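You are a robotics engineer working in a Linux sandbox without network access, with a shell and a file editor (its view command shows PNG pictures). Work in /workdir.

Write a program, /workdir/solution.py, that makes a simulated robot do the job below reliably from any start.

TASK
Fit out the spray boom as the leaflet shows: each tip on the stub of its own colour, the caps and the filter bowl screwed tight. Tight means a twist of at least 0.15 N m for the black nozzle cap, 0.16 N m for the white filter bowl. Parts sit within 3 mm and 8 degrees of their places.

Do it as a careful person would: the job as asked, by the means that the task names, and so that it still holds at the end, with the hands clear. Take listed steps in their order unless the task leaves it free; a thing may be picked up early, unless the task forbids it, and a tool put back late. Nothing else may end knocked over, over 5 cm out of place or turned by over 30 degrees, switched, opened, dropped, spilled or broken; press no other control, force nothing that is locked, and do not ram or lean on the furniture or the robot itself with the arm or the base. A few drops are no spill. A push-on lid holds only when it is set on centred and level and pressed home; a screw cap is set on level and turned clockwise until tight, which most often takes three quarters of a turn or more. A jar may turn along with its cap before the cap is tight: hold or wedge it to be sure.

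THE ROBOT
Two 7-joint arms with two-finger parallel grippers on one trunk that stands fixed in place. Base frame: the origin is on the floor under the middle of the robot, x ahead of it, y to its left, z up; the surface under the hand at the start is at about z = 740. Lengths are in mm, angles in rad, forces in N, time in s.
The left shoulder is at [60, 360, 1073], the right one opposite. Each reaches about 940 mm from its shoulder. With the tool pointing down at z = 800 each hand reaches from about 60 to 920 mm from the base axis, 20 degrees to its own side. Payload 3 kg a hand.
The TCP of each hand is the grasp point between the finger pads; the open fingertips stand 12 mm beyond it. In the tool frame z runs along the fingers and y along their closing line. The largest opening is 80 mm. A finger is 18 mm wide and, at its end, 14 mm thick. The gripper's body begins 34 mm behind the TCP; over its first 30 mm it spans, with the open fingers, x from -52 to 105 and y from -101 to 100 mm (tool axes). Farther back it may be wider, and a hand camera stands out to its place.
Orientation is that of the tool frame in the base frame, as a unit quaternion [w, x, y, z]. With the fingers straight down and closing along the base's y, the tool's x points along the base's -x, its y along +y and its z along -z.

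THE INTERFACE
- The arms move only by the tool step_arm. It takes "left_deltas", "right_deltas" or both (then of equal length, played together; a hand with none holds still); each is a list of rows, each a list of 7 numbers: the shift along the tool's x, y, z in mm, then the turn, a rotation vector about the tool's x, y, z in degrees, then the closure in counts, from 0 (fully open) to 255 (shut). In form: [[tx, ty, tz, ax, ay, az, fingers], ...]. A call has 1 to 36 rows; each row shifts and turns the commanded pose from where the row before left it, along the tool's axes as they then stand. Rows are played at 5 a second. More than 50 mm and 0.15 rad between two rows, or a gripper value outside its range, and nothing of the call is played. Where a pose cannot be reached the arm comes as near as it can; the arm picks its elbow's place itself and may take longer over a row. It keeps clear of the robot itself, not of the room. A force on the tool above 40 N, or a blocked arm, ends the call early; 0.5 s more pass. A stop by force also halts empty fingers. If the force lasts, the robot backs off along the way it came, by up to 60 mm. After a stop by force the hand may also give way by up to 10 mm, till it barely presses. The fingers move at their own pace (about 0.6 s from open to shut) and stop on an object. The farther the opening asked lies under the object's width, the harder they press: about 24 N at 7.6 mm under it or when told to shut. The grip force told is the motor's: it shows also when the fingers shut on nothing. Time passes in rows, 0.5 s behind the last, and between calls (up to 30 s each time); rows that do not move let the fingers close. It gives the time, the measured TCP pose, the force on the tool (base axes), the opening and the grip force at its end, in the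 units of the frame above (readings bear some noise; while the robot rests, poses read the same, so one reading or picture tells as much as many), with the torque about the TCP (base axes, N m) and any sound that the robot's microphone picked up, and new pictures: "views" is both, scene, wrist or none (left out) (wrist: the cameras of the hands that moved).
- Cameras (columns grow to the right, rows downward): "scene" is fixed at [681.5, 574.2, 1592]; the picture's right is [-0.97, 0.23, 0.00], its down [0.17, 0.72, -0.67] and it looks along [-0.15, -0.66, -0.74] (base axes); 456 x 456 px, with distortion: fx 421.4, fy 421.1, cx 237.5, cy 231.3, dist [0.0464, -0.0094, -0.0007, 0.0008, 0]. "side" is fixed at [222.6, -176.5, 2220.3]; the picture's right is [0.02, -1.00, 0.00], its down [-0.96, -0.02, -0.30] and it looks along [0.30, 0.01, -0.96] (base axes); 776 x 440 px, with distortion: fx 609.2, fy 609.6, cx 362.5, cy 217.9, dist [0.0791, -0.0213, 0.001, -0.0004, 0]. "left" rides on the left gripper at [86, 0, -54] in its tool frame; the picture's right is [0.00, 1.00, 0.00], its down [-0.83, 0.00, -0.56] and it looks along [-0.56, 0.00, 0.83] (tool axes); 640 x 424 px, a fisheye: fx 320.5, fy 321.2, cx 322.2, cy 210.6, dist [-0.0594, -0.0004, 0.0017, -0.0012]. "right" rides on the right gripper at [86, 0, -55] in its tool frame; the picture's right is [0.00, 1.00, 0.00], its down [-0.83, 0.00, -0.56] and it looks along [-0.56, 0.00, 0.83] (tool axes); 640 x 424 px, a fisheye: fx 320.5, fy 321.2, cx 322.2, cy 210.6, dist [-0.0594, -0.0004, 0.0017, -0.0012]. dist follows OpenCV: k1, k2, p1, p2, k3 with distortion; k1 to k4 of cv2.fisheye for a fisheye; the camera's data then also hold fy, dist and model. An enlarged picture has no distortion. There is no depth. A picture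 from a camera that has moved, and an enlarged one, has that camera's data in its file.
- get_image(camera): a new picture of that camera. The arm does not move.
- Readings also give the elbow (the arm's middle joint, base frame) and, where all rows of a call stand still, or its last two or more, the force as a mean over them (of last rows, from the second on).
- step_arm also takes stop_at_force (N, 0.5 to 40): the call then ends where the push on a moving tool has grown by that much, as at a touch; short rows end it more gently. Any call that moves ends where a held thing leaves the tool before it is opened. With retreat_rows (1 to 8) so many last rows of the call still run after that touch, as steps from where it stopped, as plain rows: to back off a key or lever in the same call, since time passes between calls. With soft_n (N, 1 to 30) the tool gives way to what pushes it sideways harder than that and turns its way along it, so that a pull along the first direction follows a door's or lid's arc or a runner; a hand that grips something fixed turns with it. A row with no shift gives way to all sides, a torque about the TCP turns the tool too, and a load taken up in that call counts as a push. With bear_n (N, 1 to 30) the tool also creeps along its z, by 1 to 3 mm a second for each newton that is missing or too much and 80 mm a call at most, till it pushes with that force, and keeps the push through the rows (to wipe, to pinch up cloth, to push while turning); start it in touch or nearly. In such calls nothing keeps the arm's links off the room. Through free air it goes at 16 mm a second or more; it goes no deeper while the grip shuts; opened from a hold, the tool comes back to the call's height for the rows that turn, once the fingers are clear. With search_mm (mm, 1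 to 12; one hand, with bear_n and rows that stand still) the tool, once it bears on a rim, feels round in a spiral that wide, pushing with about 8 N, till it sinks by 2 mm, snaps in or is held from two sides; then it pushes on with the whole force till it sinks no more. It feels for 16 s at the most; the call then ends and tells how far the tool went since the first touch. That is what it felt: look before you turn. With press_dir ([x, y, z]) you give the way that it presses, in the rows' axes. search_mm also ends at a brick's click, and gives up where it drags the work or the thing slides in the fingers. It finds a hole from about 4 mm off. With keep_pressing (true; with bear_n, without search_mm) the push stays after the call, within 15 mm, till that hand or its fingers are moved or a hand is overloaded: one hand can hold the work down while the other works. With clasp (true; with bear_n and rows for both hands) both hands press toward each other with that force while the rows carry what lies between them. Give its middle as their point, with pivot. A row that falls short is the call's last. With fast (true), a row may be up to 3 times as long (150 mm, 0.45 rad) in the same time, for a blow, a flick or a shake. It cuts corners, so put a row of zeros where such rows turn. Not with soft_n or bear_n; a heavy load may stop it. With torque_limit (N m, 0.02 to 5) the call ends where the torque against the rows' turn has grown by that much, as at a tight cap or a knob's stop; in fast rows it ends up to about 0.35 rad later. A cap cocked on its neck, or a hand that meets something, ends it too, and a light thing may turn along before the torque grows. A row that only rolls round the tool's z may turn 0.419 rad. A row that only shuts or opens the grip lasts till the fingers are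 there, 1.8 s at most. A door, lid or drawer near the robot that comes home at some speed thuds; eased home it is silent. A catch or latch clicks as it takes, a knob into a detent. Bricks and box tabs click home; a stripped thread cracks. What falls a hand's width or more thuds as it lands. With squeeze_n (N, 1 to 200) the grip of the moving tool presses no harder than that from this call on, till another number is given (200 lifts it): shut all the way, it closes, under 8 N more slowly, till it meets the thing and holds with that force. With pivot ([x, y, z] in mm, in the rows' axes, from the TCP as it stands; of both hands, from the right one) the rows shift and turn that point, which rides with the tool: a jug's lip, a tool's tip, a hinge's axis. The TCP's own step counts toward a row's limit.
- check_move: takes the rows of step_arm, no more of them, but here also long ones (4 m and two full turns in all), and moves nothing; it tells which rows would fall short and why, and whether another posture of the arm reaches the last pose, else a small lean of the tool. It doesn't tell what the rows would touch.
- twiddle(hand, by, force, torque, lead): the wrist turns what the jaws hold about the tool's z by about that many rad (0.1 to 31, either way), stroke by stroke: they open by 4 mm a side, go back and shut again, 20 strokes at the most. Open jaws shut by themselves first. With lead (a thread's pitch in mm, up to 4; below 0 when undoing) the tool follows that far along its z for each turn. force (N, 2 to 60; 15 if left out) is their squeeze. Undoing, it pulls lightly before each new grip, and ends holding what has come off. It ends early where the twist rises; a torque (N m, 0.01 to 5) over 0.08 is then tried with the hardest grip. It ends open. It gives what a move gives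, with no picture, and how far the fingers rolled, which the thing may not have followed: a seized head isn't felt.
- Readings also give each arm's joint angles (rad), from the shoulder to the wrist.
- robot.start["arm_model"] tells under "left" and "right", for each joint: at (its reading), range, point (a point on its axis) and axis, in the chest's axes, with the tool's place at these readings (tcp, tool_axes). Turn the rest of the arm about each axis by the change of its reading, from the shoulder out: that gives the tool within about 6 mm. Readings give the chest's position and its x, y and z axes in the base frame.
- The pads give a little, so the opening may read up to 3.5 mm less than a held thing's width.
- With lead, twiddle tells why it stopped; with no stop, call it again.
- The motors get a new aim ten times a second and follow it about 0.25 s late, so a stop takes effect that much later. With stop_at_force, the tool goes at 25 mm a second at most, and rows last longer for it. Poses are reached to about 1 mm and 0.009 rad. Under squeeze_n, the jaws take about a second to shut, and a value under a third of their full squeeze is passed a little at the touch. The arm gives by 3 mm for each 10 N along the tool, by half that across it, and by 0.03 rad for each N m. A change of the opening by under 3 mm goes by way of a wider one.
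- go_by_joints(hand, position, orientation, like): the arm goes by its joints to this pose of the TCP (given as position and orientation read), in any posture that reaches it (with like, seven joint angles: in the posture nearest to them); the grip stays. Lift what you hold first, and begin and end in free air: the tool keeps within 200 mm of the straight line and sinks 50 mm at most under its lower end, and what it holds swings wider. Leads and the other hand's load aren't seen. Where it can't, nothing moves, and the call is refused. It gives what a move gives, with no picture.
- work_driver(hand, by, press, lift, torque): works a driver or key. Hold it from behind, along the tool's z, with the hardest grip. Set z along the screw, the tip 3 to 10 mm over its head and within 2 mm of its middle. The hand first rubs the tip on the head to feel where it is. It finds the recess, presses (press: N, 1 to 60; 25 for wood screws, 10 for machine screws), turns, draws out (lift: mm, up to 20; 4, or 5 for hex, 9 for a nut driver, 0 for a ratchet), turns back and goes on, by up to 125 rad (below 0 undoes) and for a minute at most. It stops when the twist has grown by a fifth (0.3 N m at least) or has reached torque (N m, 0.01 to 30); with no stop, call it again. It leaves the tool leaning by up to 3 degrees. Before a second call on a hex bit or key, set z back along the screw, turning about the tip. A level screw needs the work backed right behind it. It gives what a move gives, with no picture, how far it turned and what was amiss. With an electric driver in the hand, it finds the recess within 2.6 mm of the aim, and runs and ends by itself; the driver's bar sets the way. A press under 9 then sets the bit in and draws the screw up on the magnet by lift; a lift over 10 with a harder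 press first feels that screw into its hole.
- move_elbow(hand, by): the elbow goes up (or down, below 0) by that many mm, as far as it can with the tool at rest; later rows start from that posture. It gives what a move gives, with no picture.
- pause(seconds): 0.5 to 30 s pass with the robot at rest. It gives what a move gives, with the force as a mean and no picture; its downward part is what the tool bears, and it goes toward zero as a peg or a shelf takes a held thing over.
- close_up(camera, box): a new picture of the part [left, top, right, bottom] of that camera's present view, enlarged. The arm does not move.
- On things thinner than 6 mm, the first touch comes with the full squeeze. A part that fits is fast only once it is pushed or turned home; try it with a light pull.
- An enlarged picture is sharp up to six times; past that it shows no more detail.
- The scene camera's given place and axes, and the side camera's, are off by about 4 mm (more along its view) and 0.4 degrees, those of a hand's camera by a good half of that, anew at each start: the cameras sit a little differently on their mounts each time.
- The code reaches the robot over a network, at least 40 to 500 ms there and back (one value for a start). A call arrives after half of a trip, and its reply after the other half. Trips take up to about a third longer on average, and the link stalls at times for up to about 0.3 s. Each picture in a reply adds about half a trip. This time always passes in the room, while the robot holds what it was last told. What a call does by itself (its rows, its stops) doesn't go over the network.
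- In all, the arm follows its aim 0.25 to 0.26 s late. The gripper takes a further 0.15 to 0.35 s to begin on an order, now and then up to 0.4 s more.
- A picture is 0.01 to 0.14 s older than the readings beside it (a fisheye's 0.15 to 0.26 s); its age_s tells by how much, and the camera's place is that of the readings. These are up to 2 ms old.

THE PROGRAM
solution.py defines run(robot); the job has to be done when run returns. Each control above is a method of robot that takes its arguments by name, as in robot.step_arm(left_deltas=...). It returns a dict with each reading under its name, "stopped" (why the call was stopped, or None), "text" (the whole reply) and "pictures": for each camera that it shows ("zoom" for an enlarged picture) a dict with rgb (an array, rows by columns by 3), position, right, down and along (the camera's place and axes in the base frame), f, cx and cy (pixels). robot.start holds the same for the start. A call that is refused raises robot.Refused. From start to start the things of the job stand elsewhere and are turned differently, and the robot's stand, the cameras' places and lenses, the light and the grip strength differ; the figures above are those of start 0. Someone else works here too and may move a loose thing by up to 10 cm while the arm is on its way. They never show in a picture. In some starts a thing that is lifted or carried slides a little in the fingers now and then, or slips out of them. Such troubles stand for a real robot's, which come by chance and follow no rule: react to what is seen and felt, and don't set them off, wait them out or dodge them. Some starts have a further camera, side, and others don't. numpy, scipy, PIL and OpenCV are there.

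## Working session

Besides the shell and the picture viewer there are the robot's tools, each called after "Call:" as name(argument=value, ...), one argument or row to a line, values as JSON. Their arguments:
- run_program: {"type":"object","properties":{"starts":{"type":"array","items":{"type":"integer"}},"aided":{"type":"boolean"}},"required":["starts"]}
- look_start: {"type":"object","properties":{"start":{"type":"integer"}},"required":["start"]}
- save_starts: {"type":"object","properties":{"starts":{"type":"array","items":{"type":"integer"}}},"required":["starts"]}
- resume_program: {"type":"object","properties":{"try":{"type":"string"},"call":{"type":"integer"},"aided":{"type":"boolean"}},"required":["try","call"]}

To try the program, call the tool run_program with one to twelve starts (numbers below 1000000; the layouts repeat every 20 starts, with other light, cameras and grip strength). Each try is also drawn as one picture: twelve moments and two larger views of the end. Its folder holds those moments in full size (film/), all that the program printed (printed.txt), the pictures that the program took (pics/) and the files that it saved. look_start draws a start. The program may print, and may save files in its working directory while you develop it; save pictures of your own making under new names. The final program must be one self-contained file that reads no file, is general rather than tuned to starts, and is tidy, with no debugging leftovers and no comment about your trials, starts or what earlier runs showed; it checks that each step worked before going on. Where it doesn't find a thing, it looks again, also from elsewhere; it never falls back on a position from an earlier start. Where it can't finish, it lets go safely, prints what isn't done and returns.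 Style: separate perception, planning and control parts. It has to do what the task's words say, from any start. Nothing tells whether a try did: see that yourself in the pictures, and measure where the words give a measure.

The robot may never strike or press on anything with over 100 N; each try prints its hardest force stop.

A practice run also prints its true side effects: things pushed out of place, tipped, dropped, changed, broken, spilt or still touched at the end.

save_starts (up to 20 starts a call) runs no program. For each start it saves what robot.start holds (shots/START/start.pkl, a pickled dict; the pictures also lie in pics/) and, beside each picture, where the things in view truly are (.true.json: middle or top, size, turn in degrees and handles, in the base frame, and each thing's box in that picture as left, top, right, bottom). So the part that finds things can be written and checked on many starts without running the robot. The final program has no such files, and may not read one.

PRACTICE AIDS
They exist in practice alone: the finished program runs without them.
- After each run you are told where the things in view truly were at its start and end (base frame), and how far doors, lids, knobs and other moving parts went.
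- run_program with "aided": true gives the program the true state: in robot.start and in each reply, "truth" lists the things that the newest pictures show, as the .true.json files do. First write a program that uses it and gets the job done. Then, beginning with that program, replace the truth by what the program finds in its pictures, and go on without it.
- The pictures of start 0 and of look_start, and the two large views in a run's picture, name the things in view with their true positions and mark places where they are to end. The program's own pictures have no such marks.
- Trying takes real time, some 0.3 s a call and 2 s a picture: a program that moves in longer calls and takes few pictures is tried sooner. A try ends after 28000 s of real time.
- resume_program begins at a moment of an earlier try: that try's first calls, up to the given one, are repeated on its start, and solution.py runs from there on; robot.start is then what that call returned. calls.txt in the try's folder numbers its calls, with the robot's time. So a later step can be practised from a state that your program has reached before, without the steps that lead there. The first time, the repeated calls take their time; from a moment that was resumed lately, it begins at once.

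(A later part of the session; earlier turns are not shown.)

View /workdir/start0/pics/000_scene.png

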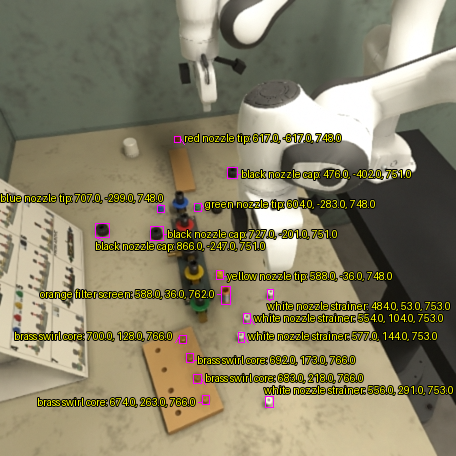

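```bash
cd /workdir; cat dev/mosaic.py dev/mont.py dev/hough2.py; ls runs/011_start7 runs/011_start7/pics; cat runs/011_start7/calls.txt | head -40; python3 -c "
import pickle
s=pickle.load(open('shots/0/start.pkl','rb'))
print(s.keys()); print(s['arm_model']); print(s['text'])
for k,v in s['pictures'].items(): print(k,{a:b for a,b in v.items() if a!='rgb'})
"
```

```text
from fit0 import *
import glob,re
ims=[]
for f in sorted(glob.glob('../runs/01[01]_start*/D.pkl'),key=lambda f:int(re.findall(r'start(\d+)',f)[0])):
    D=pickle.load(open(f,'rb'))
    X,Y=np.meshgrid(np.arange(1040,340,-1.),np.arange(540,-820,-1.),indexing='ij'); P=np.dstack([X,Y,X*0+740])
    out=np.zeros(X.shape+(3,),np.uint8); best=np.full(X.shape,1e9)
    for h,z in D:
        v=View(z); u=v.proj(P).astype(np.float32); ok=((u>0)&(u<639)).all(2)&(u[...,1]<590); d=np.linalg.norm(P-v.p-[40,0,0],axis=2); ok&=d<best
        out[ok]=cv2.remap(v.rgb,u[...,0],u[...,1],1)[ok][:,::-1]; best[ok]=d[ok]
    for x in range(400,1001,100): cv2.putText(out,str(x),(0,1040-x),0,.6,(0,255,255))
    for y in range(-800,501,100): cv2.putText(out,'|'+str(y),(540-y,695),0,.6,(0,255,255))
    cv2.putText(out,re.findall(r'start(\d+)',f)[0],(60,40),0,1.5,(0,255,255),2); ims.append(out)
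cv2.imwrite('m.png',tile(ims[:8],2,1000)); cv2.imwrite('m2.png',tile(ims[8:],2,1000))
import sys,cv2,numpy as np
# mont.py out cols w files...
out,cols,w=sys.argv[1],int(sys.argv[2]),int(sys.argv[3]); ims=[]
for f in sys.argv[4:]:
    im=cv2.imread(f); h=int(im.shape[0]*w/im.shape[1]); im=cv2.resize(im,(w,h),interpolation=cv2.INTER_AREA if w<im.shape[1] else cv2.INTER_CUBIC)
    cv2.putText(im,f.split('/')[-1][:-4],(3,14),0,.5,(0,255,255),1); ims.append(im)
H=max(i.shape[0] for i in ims)
ims=[np.pad(i,((0,H-i.shape[0]),(0,0),(0,0))) for i in ims]
while len(ims)%cols: ims.append(np.zeros_like(ims[0]))
cv2.imwrite(out,np.vstack([np.hstack(ims[i:i+cols]) for i in range(0,len(ims),cols)]))
from hough import *
from scipy.optimize import minimize
out=[]
for run,cal,items in(('007','baL',[('strainer',(554,104),766,(6.9,3)),('screen',(588,36),784,(10.5,8)),('tip',(588,-36),757,(1.,4.5)),('core',(683,218),772,(1.3,6))]),('006','baR',[('cap',(476,-402),762,(6,14.5)),('bowl',None,790,(17,))])):
    D=pickle.load(open(f'../runs/{run}_start0/D.pkl','rb')); x=np.load(cal+'.npy')
    for tag,c,top,rs in items:
        V=[View(d[3]) for d in D if d[0]==tag]
        for v in V: v.set(x[:6])
        best=[]
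        rr=np.arange(0.5,22,.15); zz=np.arange(top-6,top+6,.3)
        def score(c): 
            H=heat([(v,c) for v in V],rr,zz); return -np.sort(H.ravel())[-10:].mean()
        if c is None:
            g=[(score((a,b)),a,b) for a in np.arange(764,778,1.5) for b in np.arange(-578,-566,1.5)]; c=min(g)[1:]
        r=minimize(score,c,method='Nelder-Mead',options=dict(initial_simplex=np.array(c)+np.array([[-.5,-.5],[.5,0],[0,.5]]),xatol=.03,fatol=1)); c=r.x; print(tag,c.round(2))
        rr=np.arange(0,22 if tag in('bowl','cap') else 13,.1); zz=np.arange(738,795,.1)
        out.append(show(heat([(v,c) for v in V],rr,zz),rr,zz,tag,k=1.8))
cv2.imwrite('m.png',np.hstack(out))
runs/011_start7:
D.pkl
calls.txt
film
film.png
pics
printed.txt
solution.py

runs/011_start7/pics:
000_left.json
000_left.png
000_right.json
000_right.png
000_scene.json
000_scene.png
000_side.json
000_side.png
003_zoom.json
003_zoom.png
006_zoom.json
006_zoom.png
008_zoom.json
008_zoom.png
010_zoom.json
010_zoom.png
013_zoom.json
013_zoom.png
015_zoom.json
015_zoom.png
019_zoom.json
019_zoom.png
021_zoom.json
021_zoom.png
023_zoom.json
023_zoom.png
026_zoom.json
026_zoom.png
028_zoom.json
028_zoom.png
030_zoom.json
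030_zoom.png
1 1.7 s step_arm
2 3.8 s step_arm
3 4.0 s close_up
4 6.0 s step_arm
5 6.2 s close_up
6 8.2 s step_arm
7 8.4 s close_up
8 10.4 s step_arm
9 10.6 s close_up
10 13.4 s step_arm
11 13.6 s close_up
12 15.7 s step_arm
13 15.9 s close_up
14 18.4 s step_arm
15 20.5 s step_arm
16 20.7 s close_up
17 22.7 s step_arm
18 22.9 s close_up
19 24.9 s step_arm
20 25.0 s close_up
21 27.3 s step_arm
22 27.5 s close_up
23 29.5 s step_arm
24 29.6 s close_up
25 31.9 s step_arm
26 32.1 s close_up
dict_keys(['stopped', 'text', 'clock', 'left_position', 'left_orientation', 'left_force', 'left_ft_torque', 'left_opening', 'left_grip_force', 'left_joint angles', 'left_elbow', 'right_position', 'right_orientation', 'right_force', 'right_ft_torque', 'right_opening', 'right_grip_force', 'right_joint angles', 'right_elbow', 'chest position', 'chest axes', 'pictures', 'arm_model'])
{'left': {'at': [0.37018, -0.00576, 0.10263, 2.17485, 0.0007, 0.9725, 0.47281], 'range': [[-2.86234, 2.86234], [-1.72788, 1.72788], [-2.86234, 2.86234], [0.10472, 3.03687], [-2.86234, 2.86234], [-0.57596, 3.12414], [-3.64774, 2.07694]], 'point': [[60.0, 360.0, 0.0], [60.0, 360.0, 0.0], [58.3, 360.7, 316.0], [131.8, 323.1, 316.5], [455.7, 157.5, 168.4], [455.7, 157.5, 168.4], [534.0, 117.5, 61.4]], 'axis': [[0.0, 0.0, -1.0], [0.3618, 0.9323, 0.0], [0.0054, -0.0021, -1.0], [0.4554, 0.8903, 0.0006], [-0.7358, 0.376, 0.5632], [0.455, 0.8905, 0.0001], [-0.0001, 0.0, 1.0]], 'slides': [False, False, False, False, False, False, False], 'tcp': [534.0, 117.5, -38.6], 'tool_axes': [[-1.0, -0.0004, -0.0001], [-0.0004, 1.0, 0.0], [0.0001, 0.0, -1.0]]}, 'right': {'at': [-0.08168, -0.10891, 0.01623, 2.32356, 0.00209, 0.92694, -0.0672], 'range': [[-2.86234, 2.86234], [-1.72788, 1.72788], [-2.86234, 2.86234], [0.10472, 3.03687], [-2.86234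, 2.86234], [-0.57596, 3.12414], [-3.64774, 2.07694]], 'point': [[60.0, -360.0, 0.0], [60.0, -360.0, 0.0], [25.7, -357.2, 314.1], [107.6, -362.5, 323.1], [463.5, -386.2, 158.6], [463.5, -386.2, 158.6], [551.3, -392.0, 51.6]], 'axis': [[0.0, 0.0, 1.0], [0.0815, 0.9967, 0.0], [-0.1084, 0.0089, 0.9941], [0.0654, 0.9979, -0.0018], [0.7981, -0.0534, -0.6002], [0.0667, 0.9978, 0.0], [0.0001, -0.0001, -1.0]], 'slides': [False, False, False, False, False, False, False], 'tcp': [551.3, -392.0, -48.4], 'tool_axes': [[-1.0, -0.0005, -0.0001], [-0.0005, 1.0, -0.0001], [0.0001, -0.0001, -1.0]]}}
clock: 0.0
left_position: [534.1, 117.7, 1034.5]
left_orientation: [0.0, 0.0, 1.0, 0.0]
left_force: [-0.9, 0.2, 0.2]
left_ft_torque: [0.01, -0.01, 0.02]
left_opening: 80.2
left_grip_force: 0.0
left_joint angles: [0.37, -0.005, 0.103, 2.175, 0.0, 0.972, 0.473]
left_elbow: [133.1, 325.0, 1390.4]
right_position: [551.2, -391.8, 1024.8]
right_orientation: [0.0, 0.0, 1.0, 0.0]
right_force: [-0.8, 0.2, -0.1]
right_ft_torque: [-0.02, 0.0, 0.04]
right_opening: 80.0
right_grip_force: 0.0
right_joint angles: [-0.082, -0.108, 0.016, 2.323, 0.002, 0.927, -0.068]
right_elbow: [109.1, -362.0, 1397.5]
chest position: [-0.0, 0.1, 1072.7]
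chest axes: [[1.0, 0.0004, 0.0], [-0.0004, 1.0, 0.0], [0.0, 0.0, 1.0]]
scene {'position': array([ 681.5,  574.2, 1592. ]), 'right': array([-0.9741,  0.2263,  0.    ]), 'down': array([ 0.1673,  0.7201, -0.6734]), 'along': array([-0.1524, -0.6559, -0.7393]), 'f': 421.4, 'cx': 237.5, 'cy': 231.3, 'fy': 421.1, 'dist': array([ 0.0464, -0.0094, -0.0007,  0.0008,  0.    ]), 'model': 'radial', 'age_s': 0.09}
right {'position': array([ 465.9, -391.8, 1079.9]), 'right': array([-0.0022,  1.    ,  0.    ]), 'down': array([0.8269, 0.0017, 0.5623]), 'along': array([ 0.5623,  0.0012, -0.8269]), 'f': 320.5, 'cx': 322.2, 'cy': 210.6, 'fy': 321.2, 'dist': array([-0.0594, -0.0004,  0.0017, -0.0012]), 'model': 'fisheye', 'age_s': 0.238}
left {'position': array([ 448.1,  117.8, 1089. ]), 'right': array([-2.1e-03,  1.0e+00,  4.0e-04]), 'down': array([0.8269, 0.0014, 0.5624]), 'along': array([ 0.5624,  0.0014, -0.8269]), 'f': 320.5, 'cx': 322.2, 'cy': 210.6, 'fy': 321.2, 'dist': array([-0.0594, -0.0004,  0.0017, -0.0012]), 'model': 'fisheye', 'age_s': 0.246}
side {'position': array([ 222.6, -176.5, 2220.3]), 'right': array([ 0.022 , -0.9998,  0.    ]), 'down': array([-0.9551, -0.021 , -0.2955]), 'along': array([ 0.2955,  0.0065, -0.9553]), 'f': 609.2, 'cx': 362.5, 'cy': 217.9, 'fy': 609.6, 'dist': array([ 0.0791, -0.0213,  0.001 , -0.0004,  0.    ]), 'model': 'radial', 'age_s': 0.107}
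```

```bash
cd /workdir/dev; python3 mosaic.py; cat ../start0/pics/000_scene.true.json | head -60; cat ../runs/011_start7/printed.txt | tail -60
```

```text
cat: ../start0/pics/000_scene.true.json: No such file or directory
```

View /workdir/dev/m.png

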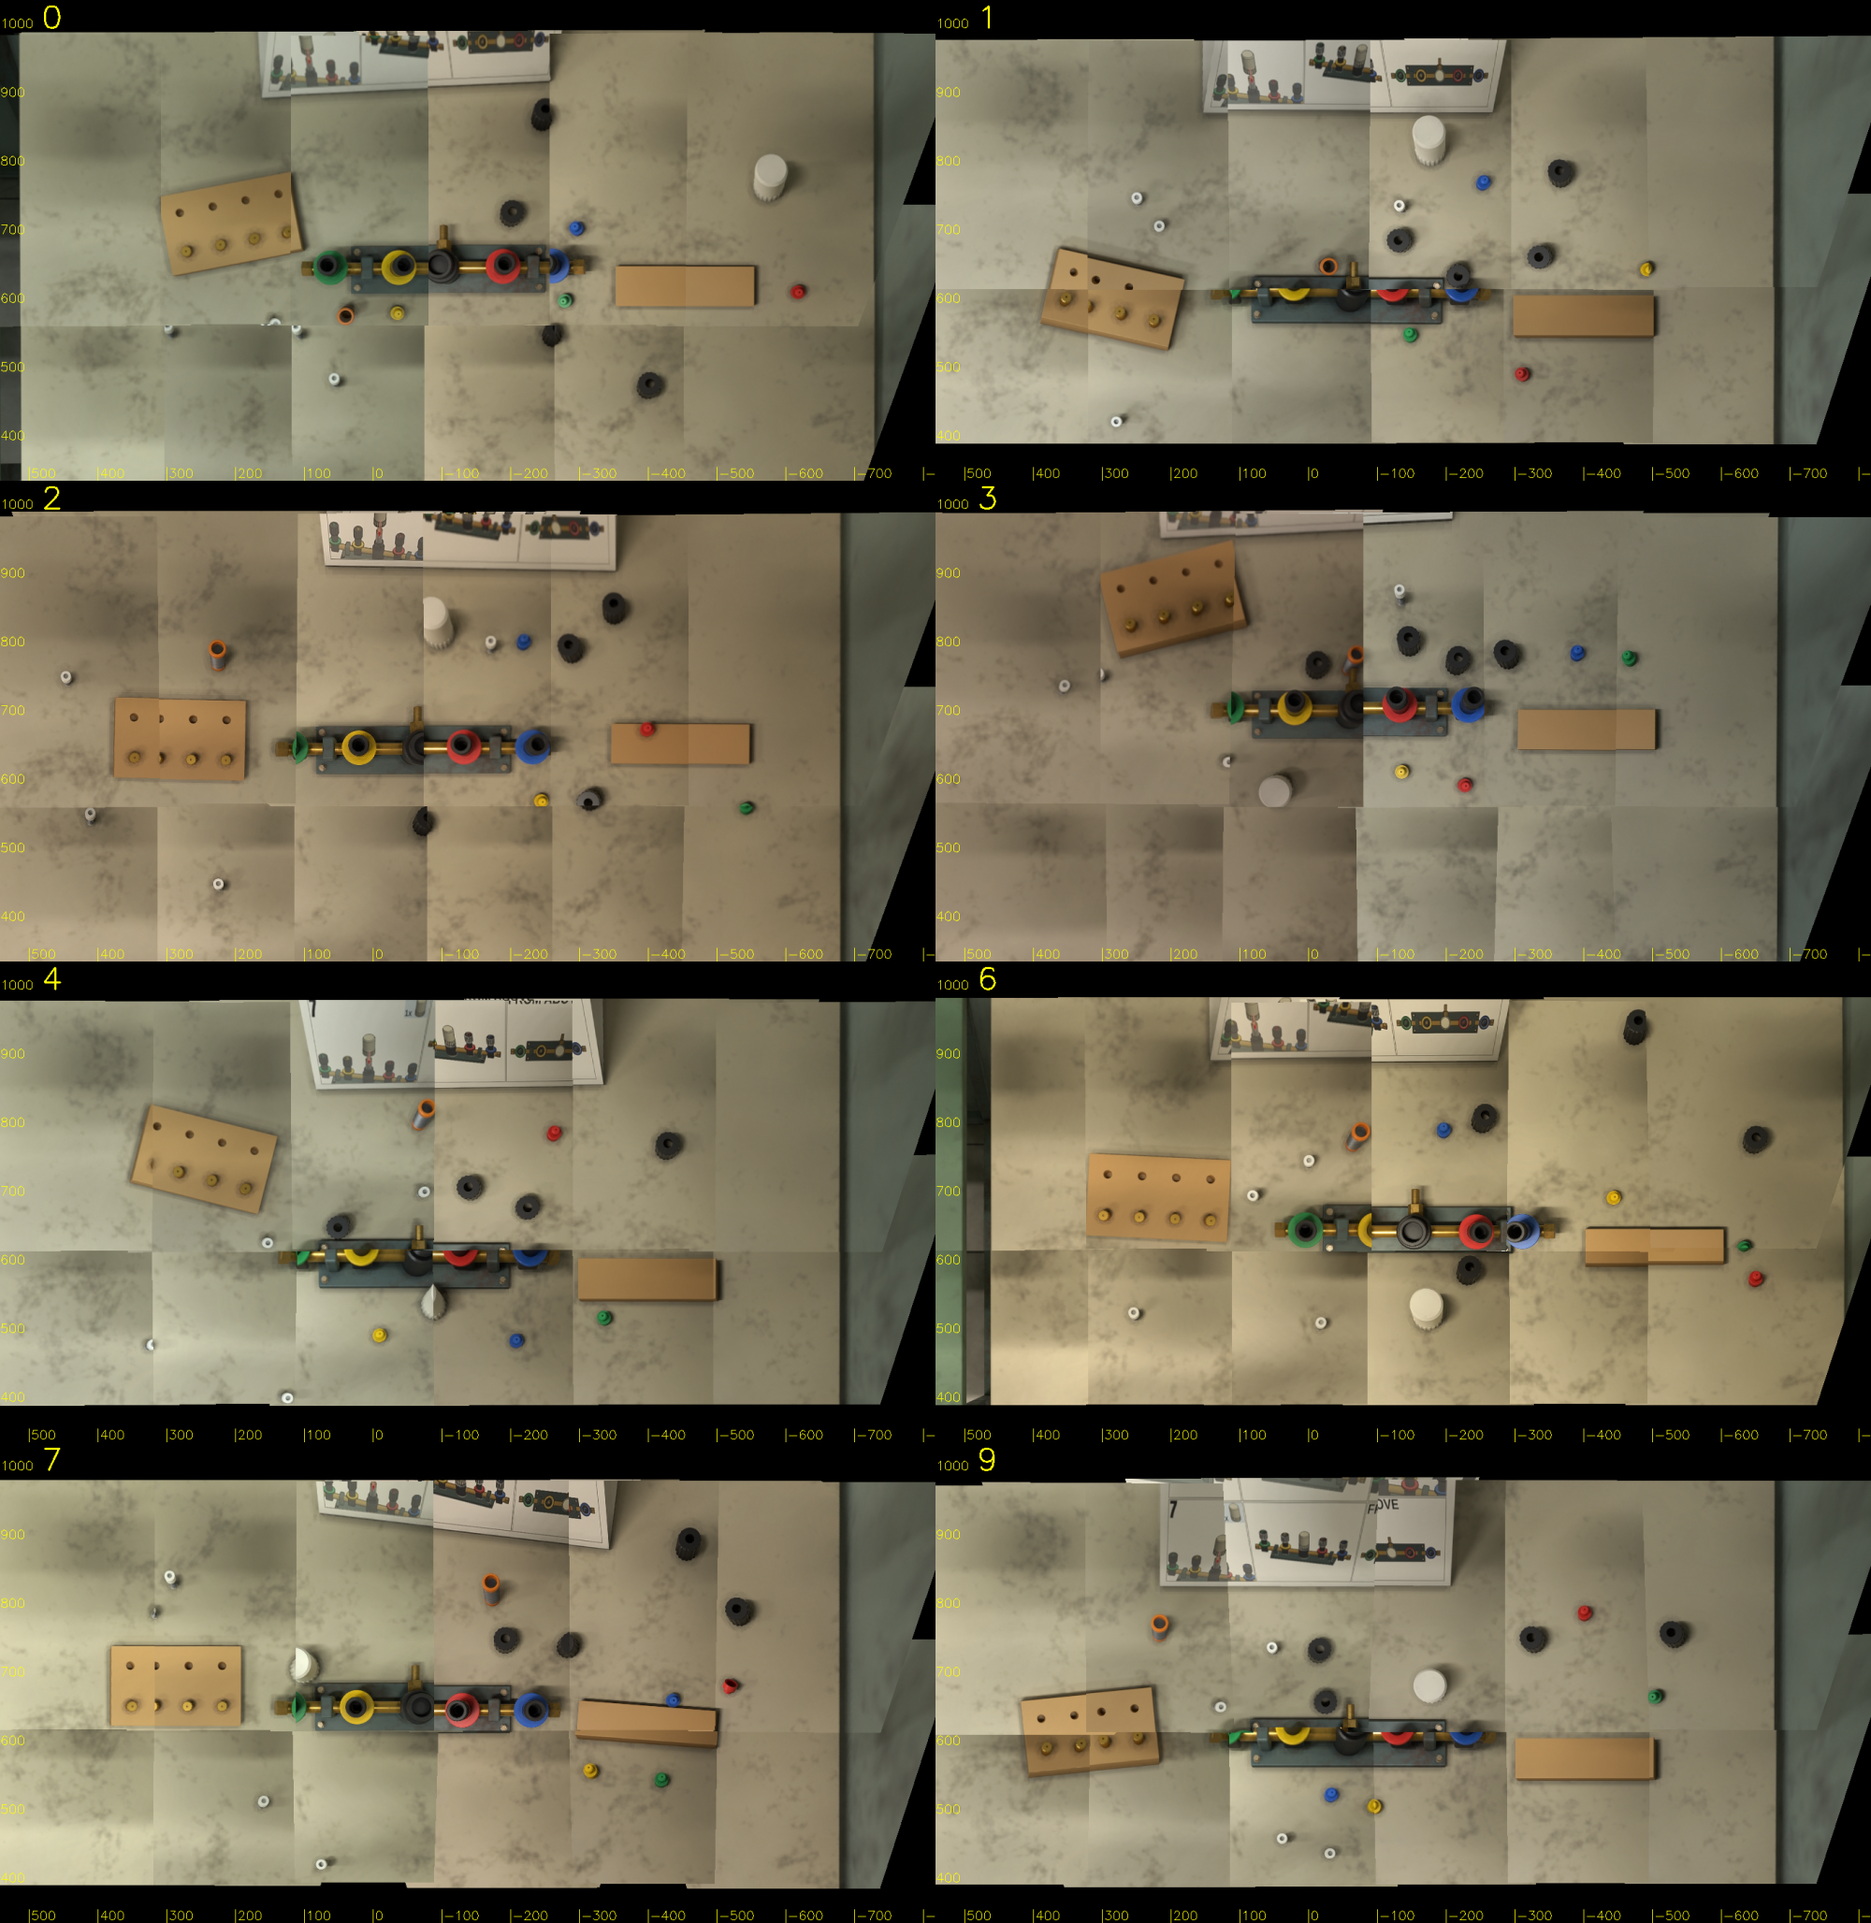

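```bash
cd /workdir/dev; python3 hough2.py; python3 -c "
import numpy as np
np.set_printoptions(precision=2,suppress=True)
print(np.load('baL.npy')[:12],np.load('baR.npy')[:12])"; head -c 1500 ../shots/0/pics/*scene.true.json
```

```text
strainer [553.43 104.4 ]
strainer [(3.3, 766.1, 0.73), (6.9, 765.8, 0.7), (1.8, 763.8, 0.5), (0.8, 746.7, 0.5), (4.9, 741.5, 0.49), (3.0, 764.0, 0.48), (2.9, 767.4, 0.47), (6.9, 758.6, 0.46), (4.8, 743.6, 0.45), (1.8, 765.7, 0.45), (5.0, 740.1, 0.44), (0.0, 747.9, 0.43), (0.7, 748.6, 0.42), (6.7, 741.3, 0.41)]
screen [587.57  36.34]
screen [(7.9, 784.2, 0.77), (10.9, 783.2, 0.76), (9.9, 784.2, 0.65), (11.0, 779.3, 0.59), (10.6, 746.7, 0.52), (10.5, 746.3, 0.52), (10.7, 747.2, 0.52), (10.8, 740.6, 0.5), (11.0, 741.5, 0.5), (11.0, 745.4, 0.48), (10.8, 785.4, 0.46), (7.9, 778.2, 0.45), (7.6, 781.7, 0.43)]
tip [587.57 -35.66]
tip [(1.1, 757.3, 0.82), (9.6, 749.0, 0.72), (5.6, 756.0, 0.71), (4.2, 757.5, 0.6), (11.1, 741.4, 0.51), (9.6, 740.8, 0.51), (9.3, 740.2, 0.51), (9.5, 741.8, 0.49), (1.0, 758.9, 0.48), (7.0, 756.5, 0.48), (5.4, 749.5, 0.47), (6.8, 749.7, 0.45)]
core [682.8  218.21]
core [(1.4, 771.9, 0.83), (6.9, 771.1, 0.55), (5.9, 771.9, 0.54)]
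cap [ 475.68 -401.79]
cap [(6.5, 763.0, 0.8), (15.6, 763.0, 0.72), (6.4, 761.0, 0.52), (16.7, 761.9, 0.51)]
bowl [ 767.18 -575.17]
bowl [(21.1, 791.5, 0.43), (21.5, 741.3, 0.29), (21.5, 741.8, 0.29), (21.6, 742.4, 0.29), (21.5, 789.9, 0.29), (20.8, 794.9, 0.28), (18.4, 794.7, 0.25), (18.6, 792.8, 0.25), (19.6, 738.5, 0.25)]
[  0.87   2.63   1.07  -0.4   -0.33  -0.27 649.82  55.43 783.02 649.76
 -31.42 783.52] [   1.37   -0.42   -7.61   -0.38   -0.28   -0.07  649.75 -187.15  782.63
  649.76 -275.05  782.67]
{"time_s": 0.0, "things": [{"name": "white nozzle strainer", "centre": [556.0, 291.0, 753.0], "size": [14.0, 14.0, 26.0], "yaw": -171.0, "tilt": 0, "foot_top_z": [740.0, 766.0], "box": [265, 396, 273, 407]}, {"name": "brass swirl core", "centre": [674.0, 263.0, 766.0], "size": [14.0, 14.0, 12.0], "yaw": -79.0, "tilt": 0, "foot_top_z": [760.0, 772.0], "box": [202, 395, 209, 404]}, {"name": "green nozzle tip", "centre": [604.0, -283.0, 748.0], "size": [19.0, 19.0, 17.0], "yaw": 124.0, "tilt": 0, "foot_top_z": [740.0, 757.0], "box": [194, 203, 201, 211]}, {"name": "white nozzle strainer", "centre": [554.0, 104.0, 753.0], "size": [14.0, 14.0, 26.0], "yaw": 9.0, "tilt": 0, "foot_top_z": [740.0, 766.0], "box": [243, 313, 250, 323]}, {"name": "brass swirl core", "centre": [683.0, 218.0, 766.0], "size": [14.0, 14.0, 12.0], "yaw": -79.0, "tilt": 0, "foot_top_z": [760.0, 772.0], "box": [193, 374, 201, 383]}, {"name": "yellow nozzle tip", "centre": [588.0, -36.0, 748.0], "size": [19.0, 19.0, 17.0], "yaw": 121.0, "tilt": 0, "foot_top_z": [740.0, 757.0], "box": [216, 270, 223, 279]}, {"name": "white nozzle strainer", "centre": [484.0, 53.0, 753.0], "size": [14.0, 14.0, 26.0], "yaw": -52.0, "tilt": 0, "foot_top_z": [740.0, 766.0], "box": [267, 289, 273, 299]}, {"name": "brass swirl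 core", "centre": [692.0, 173.0, 766.0], "size": [14.0, 14.0, 12.0], "yaw": -79.0, "tilt": 0, "foot_top_z": [760.0, 772.0], "box": [186, 353, 193, 362]}, {"name": "red nozzle tip", "centre": [617.0, -617.0, 748.0
```

```bash
cd /workdir; cat > dev/probe_lib.py <<'EOF'
import numpy as np, cv2, pickle
from scipy.spatial.transform import Rotation as Rot
np.set_printoptions(precision=2,suppress=True,linewidth=170)
DOWN=np.diag([-1.,1,-1])
def RZ(d): return Rot.from_euler('z',d,degrees=True).as_matrix()
def RY(d): return Rot.from_euler('y',d,degrees=True).as_matrix()
def ori(yaw,tilt=0): return RZ(yaw)@RY(tilt)@DOWN
def project(c,P):
    P=np.atleast_2d(P)-c['position']
    x,y,z=P@c['right'],P@c['down'],P@c['along']
    r=np.hypot(x,y);t=np.arctan2(r,z);k=c['dist']
    td=t*(1+k[0]*t**2+k[1]*t**4+k[2]*t**6+k[3]*t**8); s=td/np.maximum(r,1e-9)
    return np.c_[c['cx']+c['f']*x*s,c['cy']+c['fy']*y*s]
LENS=dict(f=320.5,fy=321.2,cx=322.2,cy=210.6,dist=[-0.0594,-0.0004,0.0017,-0.0012])
class H:
    D=[]
    def __init__(s,robot,h):
        s.robot=robot; s.h=h; s.r=robot.start; s.g=int(round(255*(1-min(80,s.r[h+'_opening'])/80))); s.yaw=0; s.tilt=0
    def pose(s):
        q=s.r[s.h+'_orientation']; return np.array(s.r[s.h+'_position']),Rot.from_quat([q[1],q[2],q[3],q[0]]).as_matrix()
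    def show(s,tag=''):
        r,h=s.r,s.h; print(f"{r['clock']:6.1f} {tag:10s}",h[0],r[h+'_position'],r[h+'_orientation'],'F',r.get(h+'_mean force',r[h+'_force']),r[h+'_ft_torque'],'op',r[h+'_opening'],r[h+'_grip_force'],r['stopped'] or '')
    def rows(s,rows,tag='',**k):
        s.r=s.robot.step_arm(**{s.h+'_deltas':rows},**k); s.show(tag)
        extra=[l for l in s.r['text'].split('\n') if not l.startswith(('clock','left_','right_','chest'))]
        if extra: print('     ',extra)
    def move(s,p,yaw=None,tilt=None,step=45,tag='',gain=1,**k):
        y0,t0=s.yaw,s.tilt
        if yaw is not None: s.yaw=yaw
        if tilt is not None: s.tilt=tilt
        p0,R0=s.pose(); p=p0+gain*(np.array(p,float)-p0)
        n=int(max(1,np.ceil(np.linalg.norm(p-p0)/step),np.ceil(np.hypot(s.yaw-y0,s.tilt-t0)/7.5)))
        rows=[];Rc=R0
        for i in range(1,n+1):
            R=ori(y0+(s.yaw-y0)*i/n,t0+(s.tilt-t0)*i/n)
            rows.append(list(Rc.T@(p-p0)/n)+list(np.degrees(Rot.from_matrix(Rc.T@R).as_rotvec()))+[s.g]); Rc=R
        s.rows(rows,tag,**k)
    def fine(s,p,yaw=None,tilt=None,tag='',step=45,tol=.3):
        s.move(p,yaw,tilt,tag=tag,step=step)
        for i in range(3):
            if np.linalg.norm(s.pose()[0]-p)<tol: break
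            s.move(p,tag='  fine',gain=.8)
    def grip(s,width,**k):
        s.g=int(round(255*(1-width/80))); s.rows([[0]*6+[s.g]],'grip',**k)
    def zoom(s,tag,P,half=60):
        p,R=s.pose(); c=dict(LENS,position=p+R@[86,0,-54.5],right=R@[0,1,0],down=R@[-.827,0,-.562],along=R@[-.562,0,.827])
        u,v=project(c,np.array(P,float))[0]
        u=np.clip(u,half,640-half);v=np.clip(v,half,424-half)
        z=s.robot.close_up(camera=s.h,box=[int(u-half),int(v-half),int(u+half),int(v+half)])['pictures']['zoom']
        H.D.append((tag,s.h,np.array(P,float),z,{k:v for k,v in s.r.items() if k not in('pictures','text','truth','arm_model')})); pickle.dump(H.D,open('D.pkl','wb'))
        cv2.imwrite(f'z{len(H.D):02d}_{tag}.png',z['rgb'][...,::-1])
EOF
cp dev/probe_lib.py solution.py; cat >> solution.py <<'EOF'
def put(a,tag,xy,top,hold,dia,T,zfoot_start,down,height,**k):
    z=top-hold+12.4
    a.grip(dia+14); a.move([*xy,900]); a.fine([*xy,z+40]); a.zoom(tag+'_pre',[*xy,top-5])
    a.fine([*xy,z],step=15); a.grip(0,squeeze_n=15); a.zoom(tag+'_grip',[*xy,top-5])
    a.move([*xy,900]); a.move([*T,900]); a.zoom(tag+'_air',[*T,900-12])
    zt=zfoot_start+height-hold+12.4
    a.fine([*T,zt]); a.zoom(tag+'_over',[*T,zfoot_start+5])
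    a.move([*T,zt-down],step=3,stop_at_force=4,tag='insert'); a.zoom(tag+'_in',[*T,816])
    return zt
def run(robot):
    L,R=H(robot,'left'),H(robot,'right')
    R.move([400,-420,1020])
    Y=[649.8,-31.4]
    for tag,xy,top,hold,dia,height,down in (('strainer',[553.4,104.4],766,5,14,26,28),('core',[682.8,218.2],772,5,14,12,16),('tip',[587.6,-35.7],757.3,14,19,17.3,16)):
        put(L,tag,xy,top,hold,dia,Y,819+(8 if tag=='tip' else 3*(tag=='core')),down,height)
        L.move(L.pose()[0]+[0,0,.6]); L.grip(dia+10); L.move([*Y,870],step=20); L.zoom(tag+'_done',[*Y,816]); 
        L.move([Y[0]-40,Y[1],850]); L.zoom(tag+'_done2',[*Y,816]); L.move([*Y,900])
    N=[649.8,-109.5]
    put(L,'screen',[587.6,36.3],784,10,22,N,805,35,44)
    L.move(L.pose()[0]+[0,0,.6]); L.grip(32); L.move([*N,890],step=20); L.zoom('screen_done',[*N,816]);L.move([N[0]-50,N[1],870]); L.zoom('screen_done2',[*N,816],80)
    L.move([*N,950]); L.zoom('leaflet',[950,-100,800],200);L.move([600,100,950]); L.zoom('leaflet',[950,-100,800],200)
    L.move([400,420,1020])
EOF
```

```text
(no output)
```

Call:
run_program(
  starts=[0],
)

```text
start 0: the program ran to its end; ended at 114 s after 121 calls; force stops 3, the hardest at 42 N; side effects: none; picture: runs/012_start0/film.png
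truly, at the start (base frame, mm): white nozzle strainer middle [556.0, 291.0, 753.0], turned -171.0 degrees; brass swirl core middle [674.0, 263.0, 766.0], turned -79.0 degrees; green nozzle tip middle [604.0, -283.0, 748.0], turned 124.0 degrees; white nozzle strainer middle [554.0, 104.0, 753.0], turned 9.0 degrees; brass swirl core middle [683.0, 218.0, 766.0], turned -79.0 degrees; yellow nozzle tip middle [588.0, -36.0, 748.0], turned 121.0 degrees; white nozzle strainer middle [484.0, 53.0, 753.0], turned -52.0 degrees; brass swirl core middle [692.0, 173.0, 766.0], turned -79.0 degrees; red nozzle tip middle [617.0, -617.0, 748.0], turned -71.0 degrees; white nozzle strainer middle [577.0, 144.0, 753.0], turned -161.0 degrees; brass swirl core middle [700.0, 128.0, 766.0], turned -79.0 degrees; blue nozzle tip middle [707.0, -299.0, 748.0], turned -74.0 degrees; orange filter screen middle [588.0, 36.0, 762.0], turned -105.0 degrees; black nozzle cap middle [727.0, -201.0, 751.0], turned 145.0 degrees; black nozzle cap middle [476.0, -402.0, 751.0], turned -101.0 degrees; black nozzle cap middle [866.0, -247.0, 751.0], turned -99.0 degrees
truly, at the end (base frame, mm): white nozzle strainer middle [556.0, 291.0, 753.0], turned -171.0 degrees; brass swirl core middle [674.0, 263.0, 766.0], turned -79.0 degrees; green nozzle tip middle [604.0, -283.0, 748.0], turned 124.0 degrees; white nozzle strainer middle [650.0, -32.0, 797.0], turned 15.0 degrees; brass swirl core middle [650.0, -32.0, 816.0], turned -79.0 degrees; yellow nozzle tip middle [589.0, -38.0, 748.0], turned 121.0 degrees; white nozzle strainer middle [484.0, 53.0, 753.0], turned -52.0 degrees; brass swirl core middle [692.0, 173.0, 766.0], turned -79.0 degrees; red nozzle tip middle [617.0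, -617.0, 748.0], turned -71.0 degrees; white nozzle strainer middle [577.0, 144.0, 753.0], turned -161.0 degrees; brass swirl core middle [700.0, 128.0, 766.0], turned -79.0 degrees; blue nozzle tip middle [707.0, -299.0, 748.0], turned -74.0 degrees; orange filter screen middle [650.0, -109.0, 814.0], turned -106.0 degrees; black nozzle cap middle [727.0, -201.0, 751.0], turned 145.0 degrees; black nozzle cap middle [476.0, -402.0, 751.0], turned -101.0 degrees; black nozzle cap middle [866.0, -247.0, 751.0], turned -99.0 degrees
s so far: 3, the hardest at 42 N']
 100.1   fine     l [650.0, -109.4, 851.4] [0.003, 0.004, 1.0, -0.002] F [-0.7, 0.1, 0.4] [-0.01, -0.02, 0.03] op 20.6 14.7 
      ["left joints allow a turn about the tool's z of: [4.712, -1.571]", 'stops so far: 3, the hardest at 42 N']
 102.3 insert     l [649.3, -110.0, 838.7] [-0.002, -0.001, 1.0, -0.002] F [0.5, -0.2, -0.2] [0.03, 0.0, 0.03] op 20.6 14.7 stopped in row 6 (left hand): the force on the tool changed by as much as was asked; the commanded pose now lies on the row's line, as far along as the tool got
      ["left joints allow a turn about the tool's z of: [4.712, -1.571]", 'stops so far: 3, the hardest at 42 N', "stopped in row 6 (left hand): the force on the tool changed by as much as was asked; the commanded pose now lies on the row's line, as far along as the tool got"]
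 103.4            l [649.2, -110.2, 838.7] [-0.001, -0.001, 1.0, 0.003] F [0.7, -0.1, -0.5] [-0.01, 0.01, 0.01] op 20.6 14.9 
      ["left joints allow a turn about the tool's z of: [4.712, -1.571]", 'stops so far: 3, the hardest at 42 N']
 104.6 grip       l [649.2, -110.1, 839.0] [-0.001, -0.001, 1.0, 0.003] F [-0.09, -0.09, 0.31] [-0.03, -0.05, 0.04] op 31.9 0.1 
      ["left joints allow a turn about the tool's z of: [4.712, -1.571]", 'stops so far: 3, the hardest at 42 N']
 105.9            l [649.1, -108.4, 889.8] [0.002, 0.0, 1.0, -0.001] F [-0.6, 0.4, -0.5] [-0.02, -0.01, -0.02] op 31.9 0.0 
      ["left joints allow a turn about the tool's z of: [4.712, -1.571]", 'stops so far: 3, the hardest at 42 N']
 107.4            l [600.2, -110.2, 870.4] [0.0, -0.001, 1.0, -0.001] F [0.1, 0.8, -0.7] [0.02, 0.0, -0.01] op 31.9 0.0 
      ["left joints allow a turn about the tool's z of: [4.712, -1.745]", 'stops so far: 3, the hardest at 42 N']
 109.1            l [650.1, -109.9, 950.1] [-0.002, -0.001, 1.0, 0.0] F [0.2, -0.4, -0.2] [0.01, -0.02, 0.0] op 31.9 0.0 
      ["left joints allow a turn about the tool's z of: [4.538, -1.571]", 'stops so far: 3, the hardest at 42 N']
 111.0            l [601.0, 100.5, 948.8] [0.003, 0.0, 1.0, -0.002] F [-0.5, -1.1, 0.3] [0.08, -0.01, 0.0] op 31.9 0.0 
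      ["left joints allow a turn about the tool's z of: [4.712, -1.745]", 'stops so far: 3, the hardest at 42 N']
 113.7            l [401.8, 418.5, 1024.1] [-0.001, 0.001, 1.0, 0.003] F [0.1, 0.1, -0.2] [0.03, 0.01, -0.03] op 31.9 0.0 
      ["left joints allow a turn about the tool's z of: [4.363, -3.142]", 'stops so far: 3, the hardest at 42 N']
```

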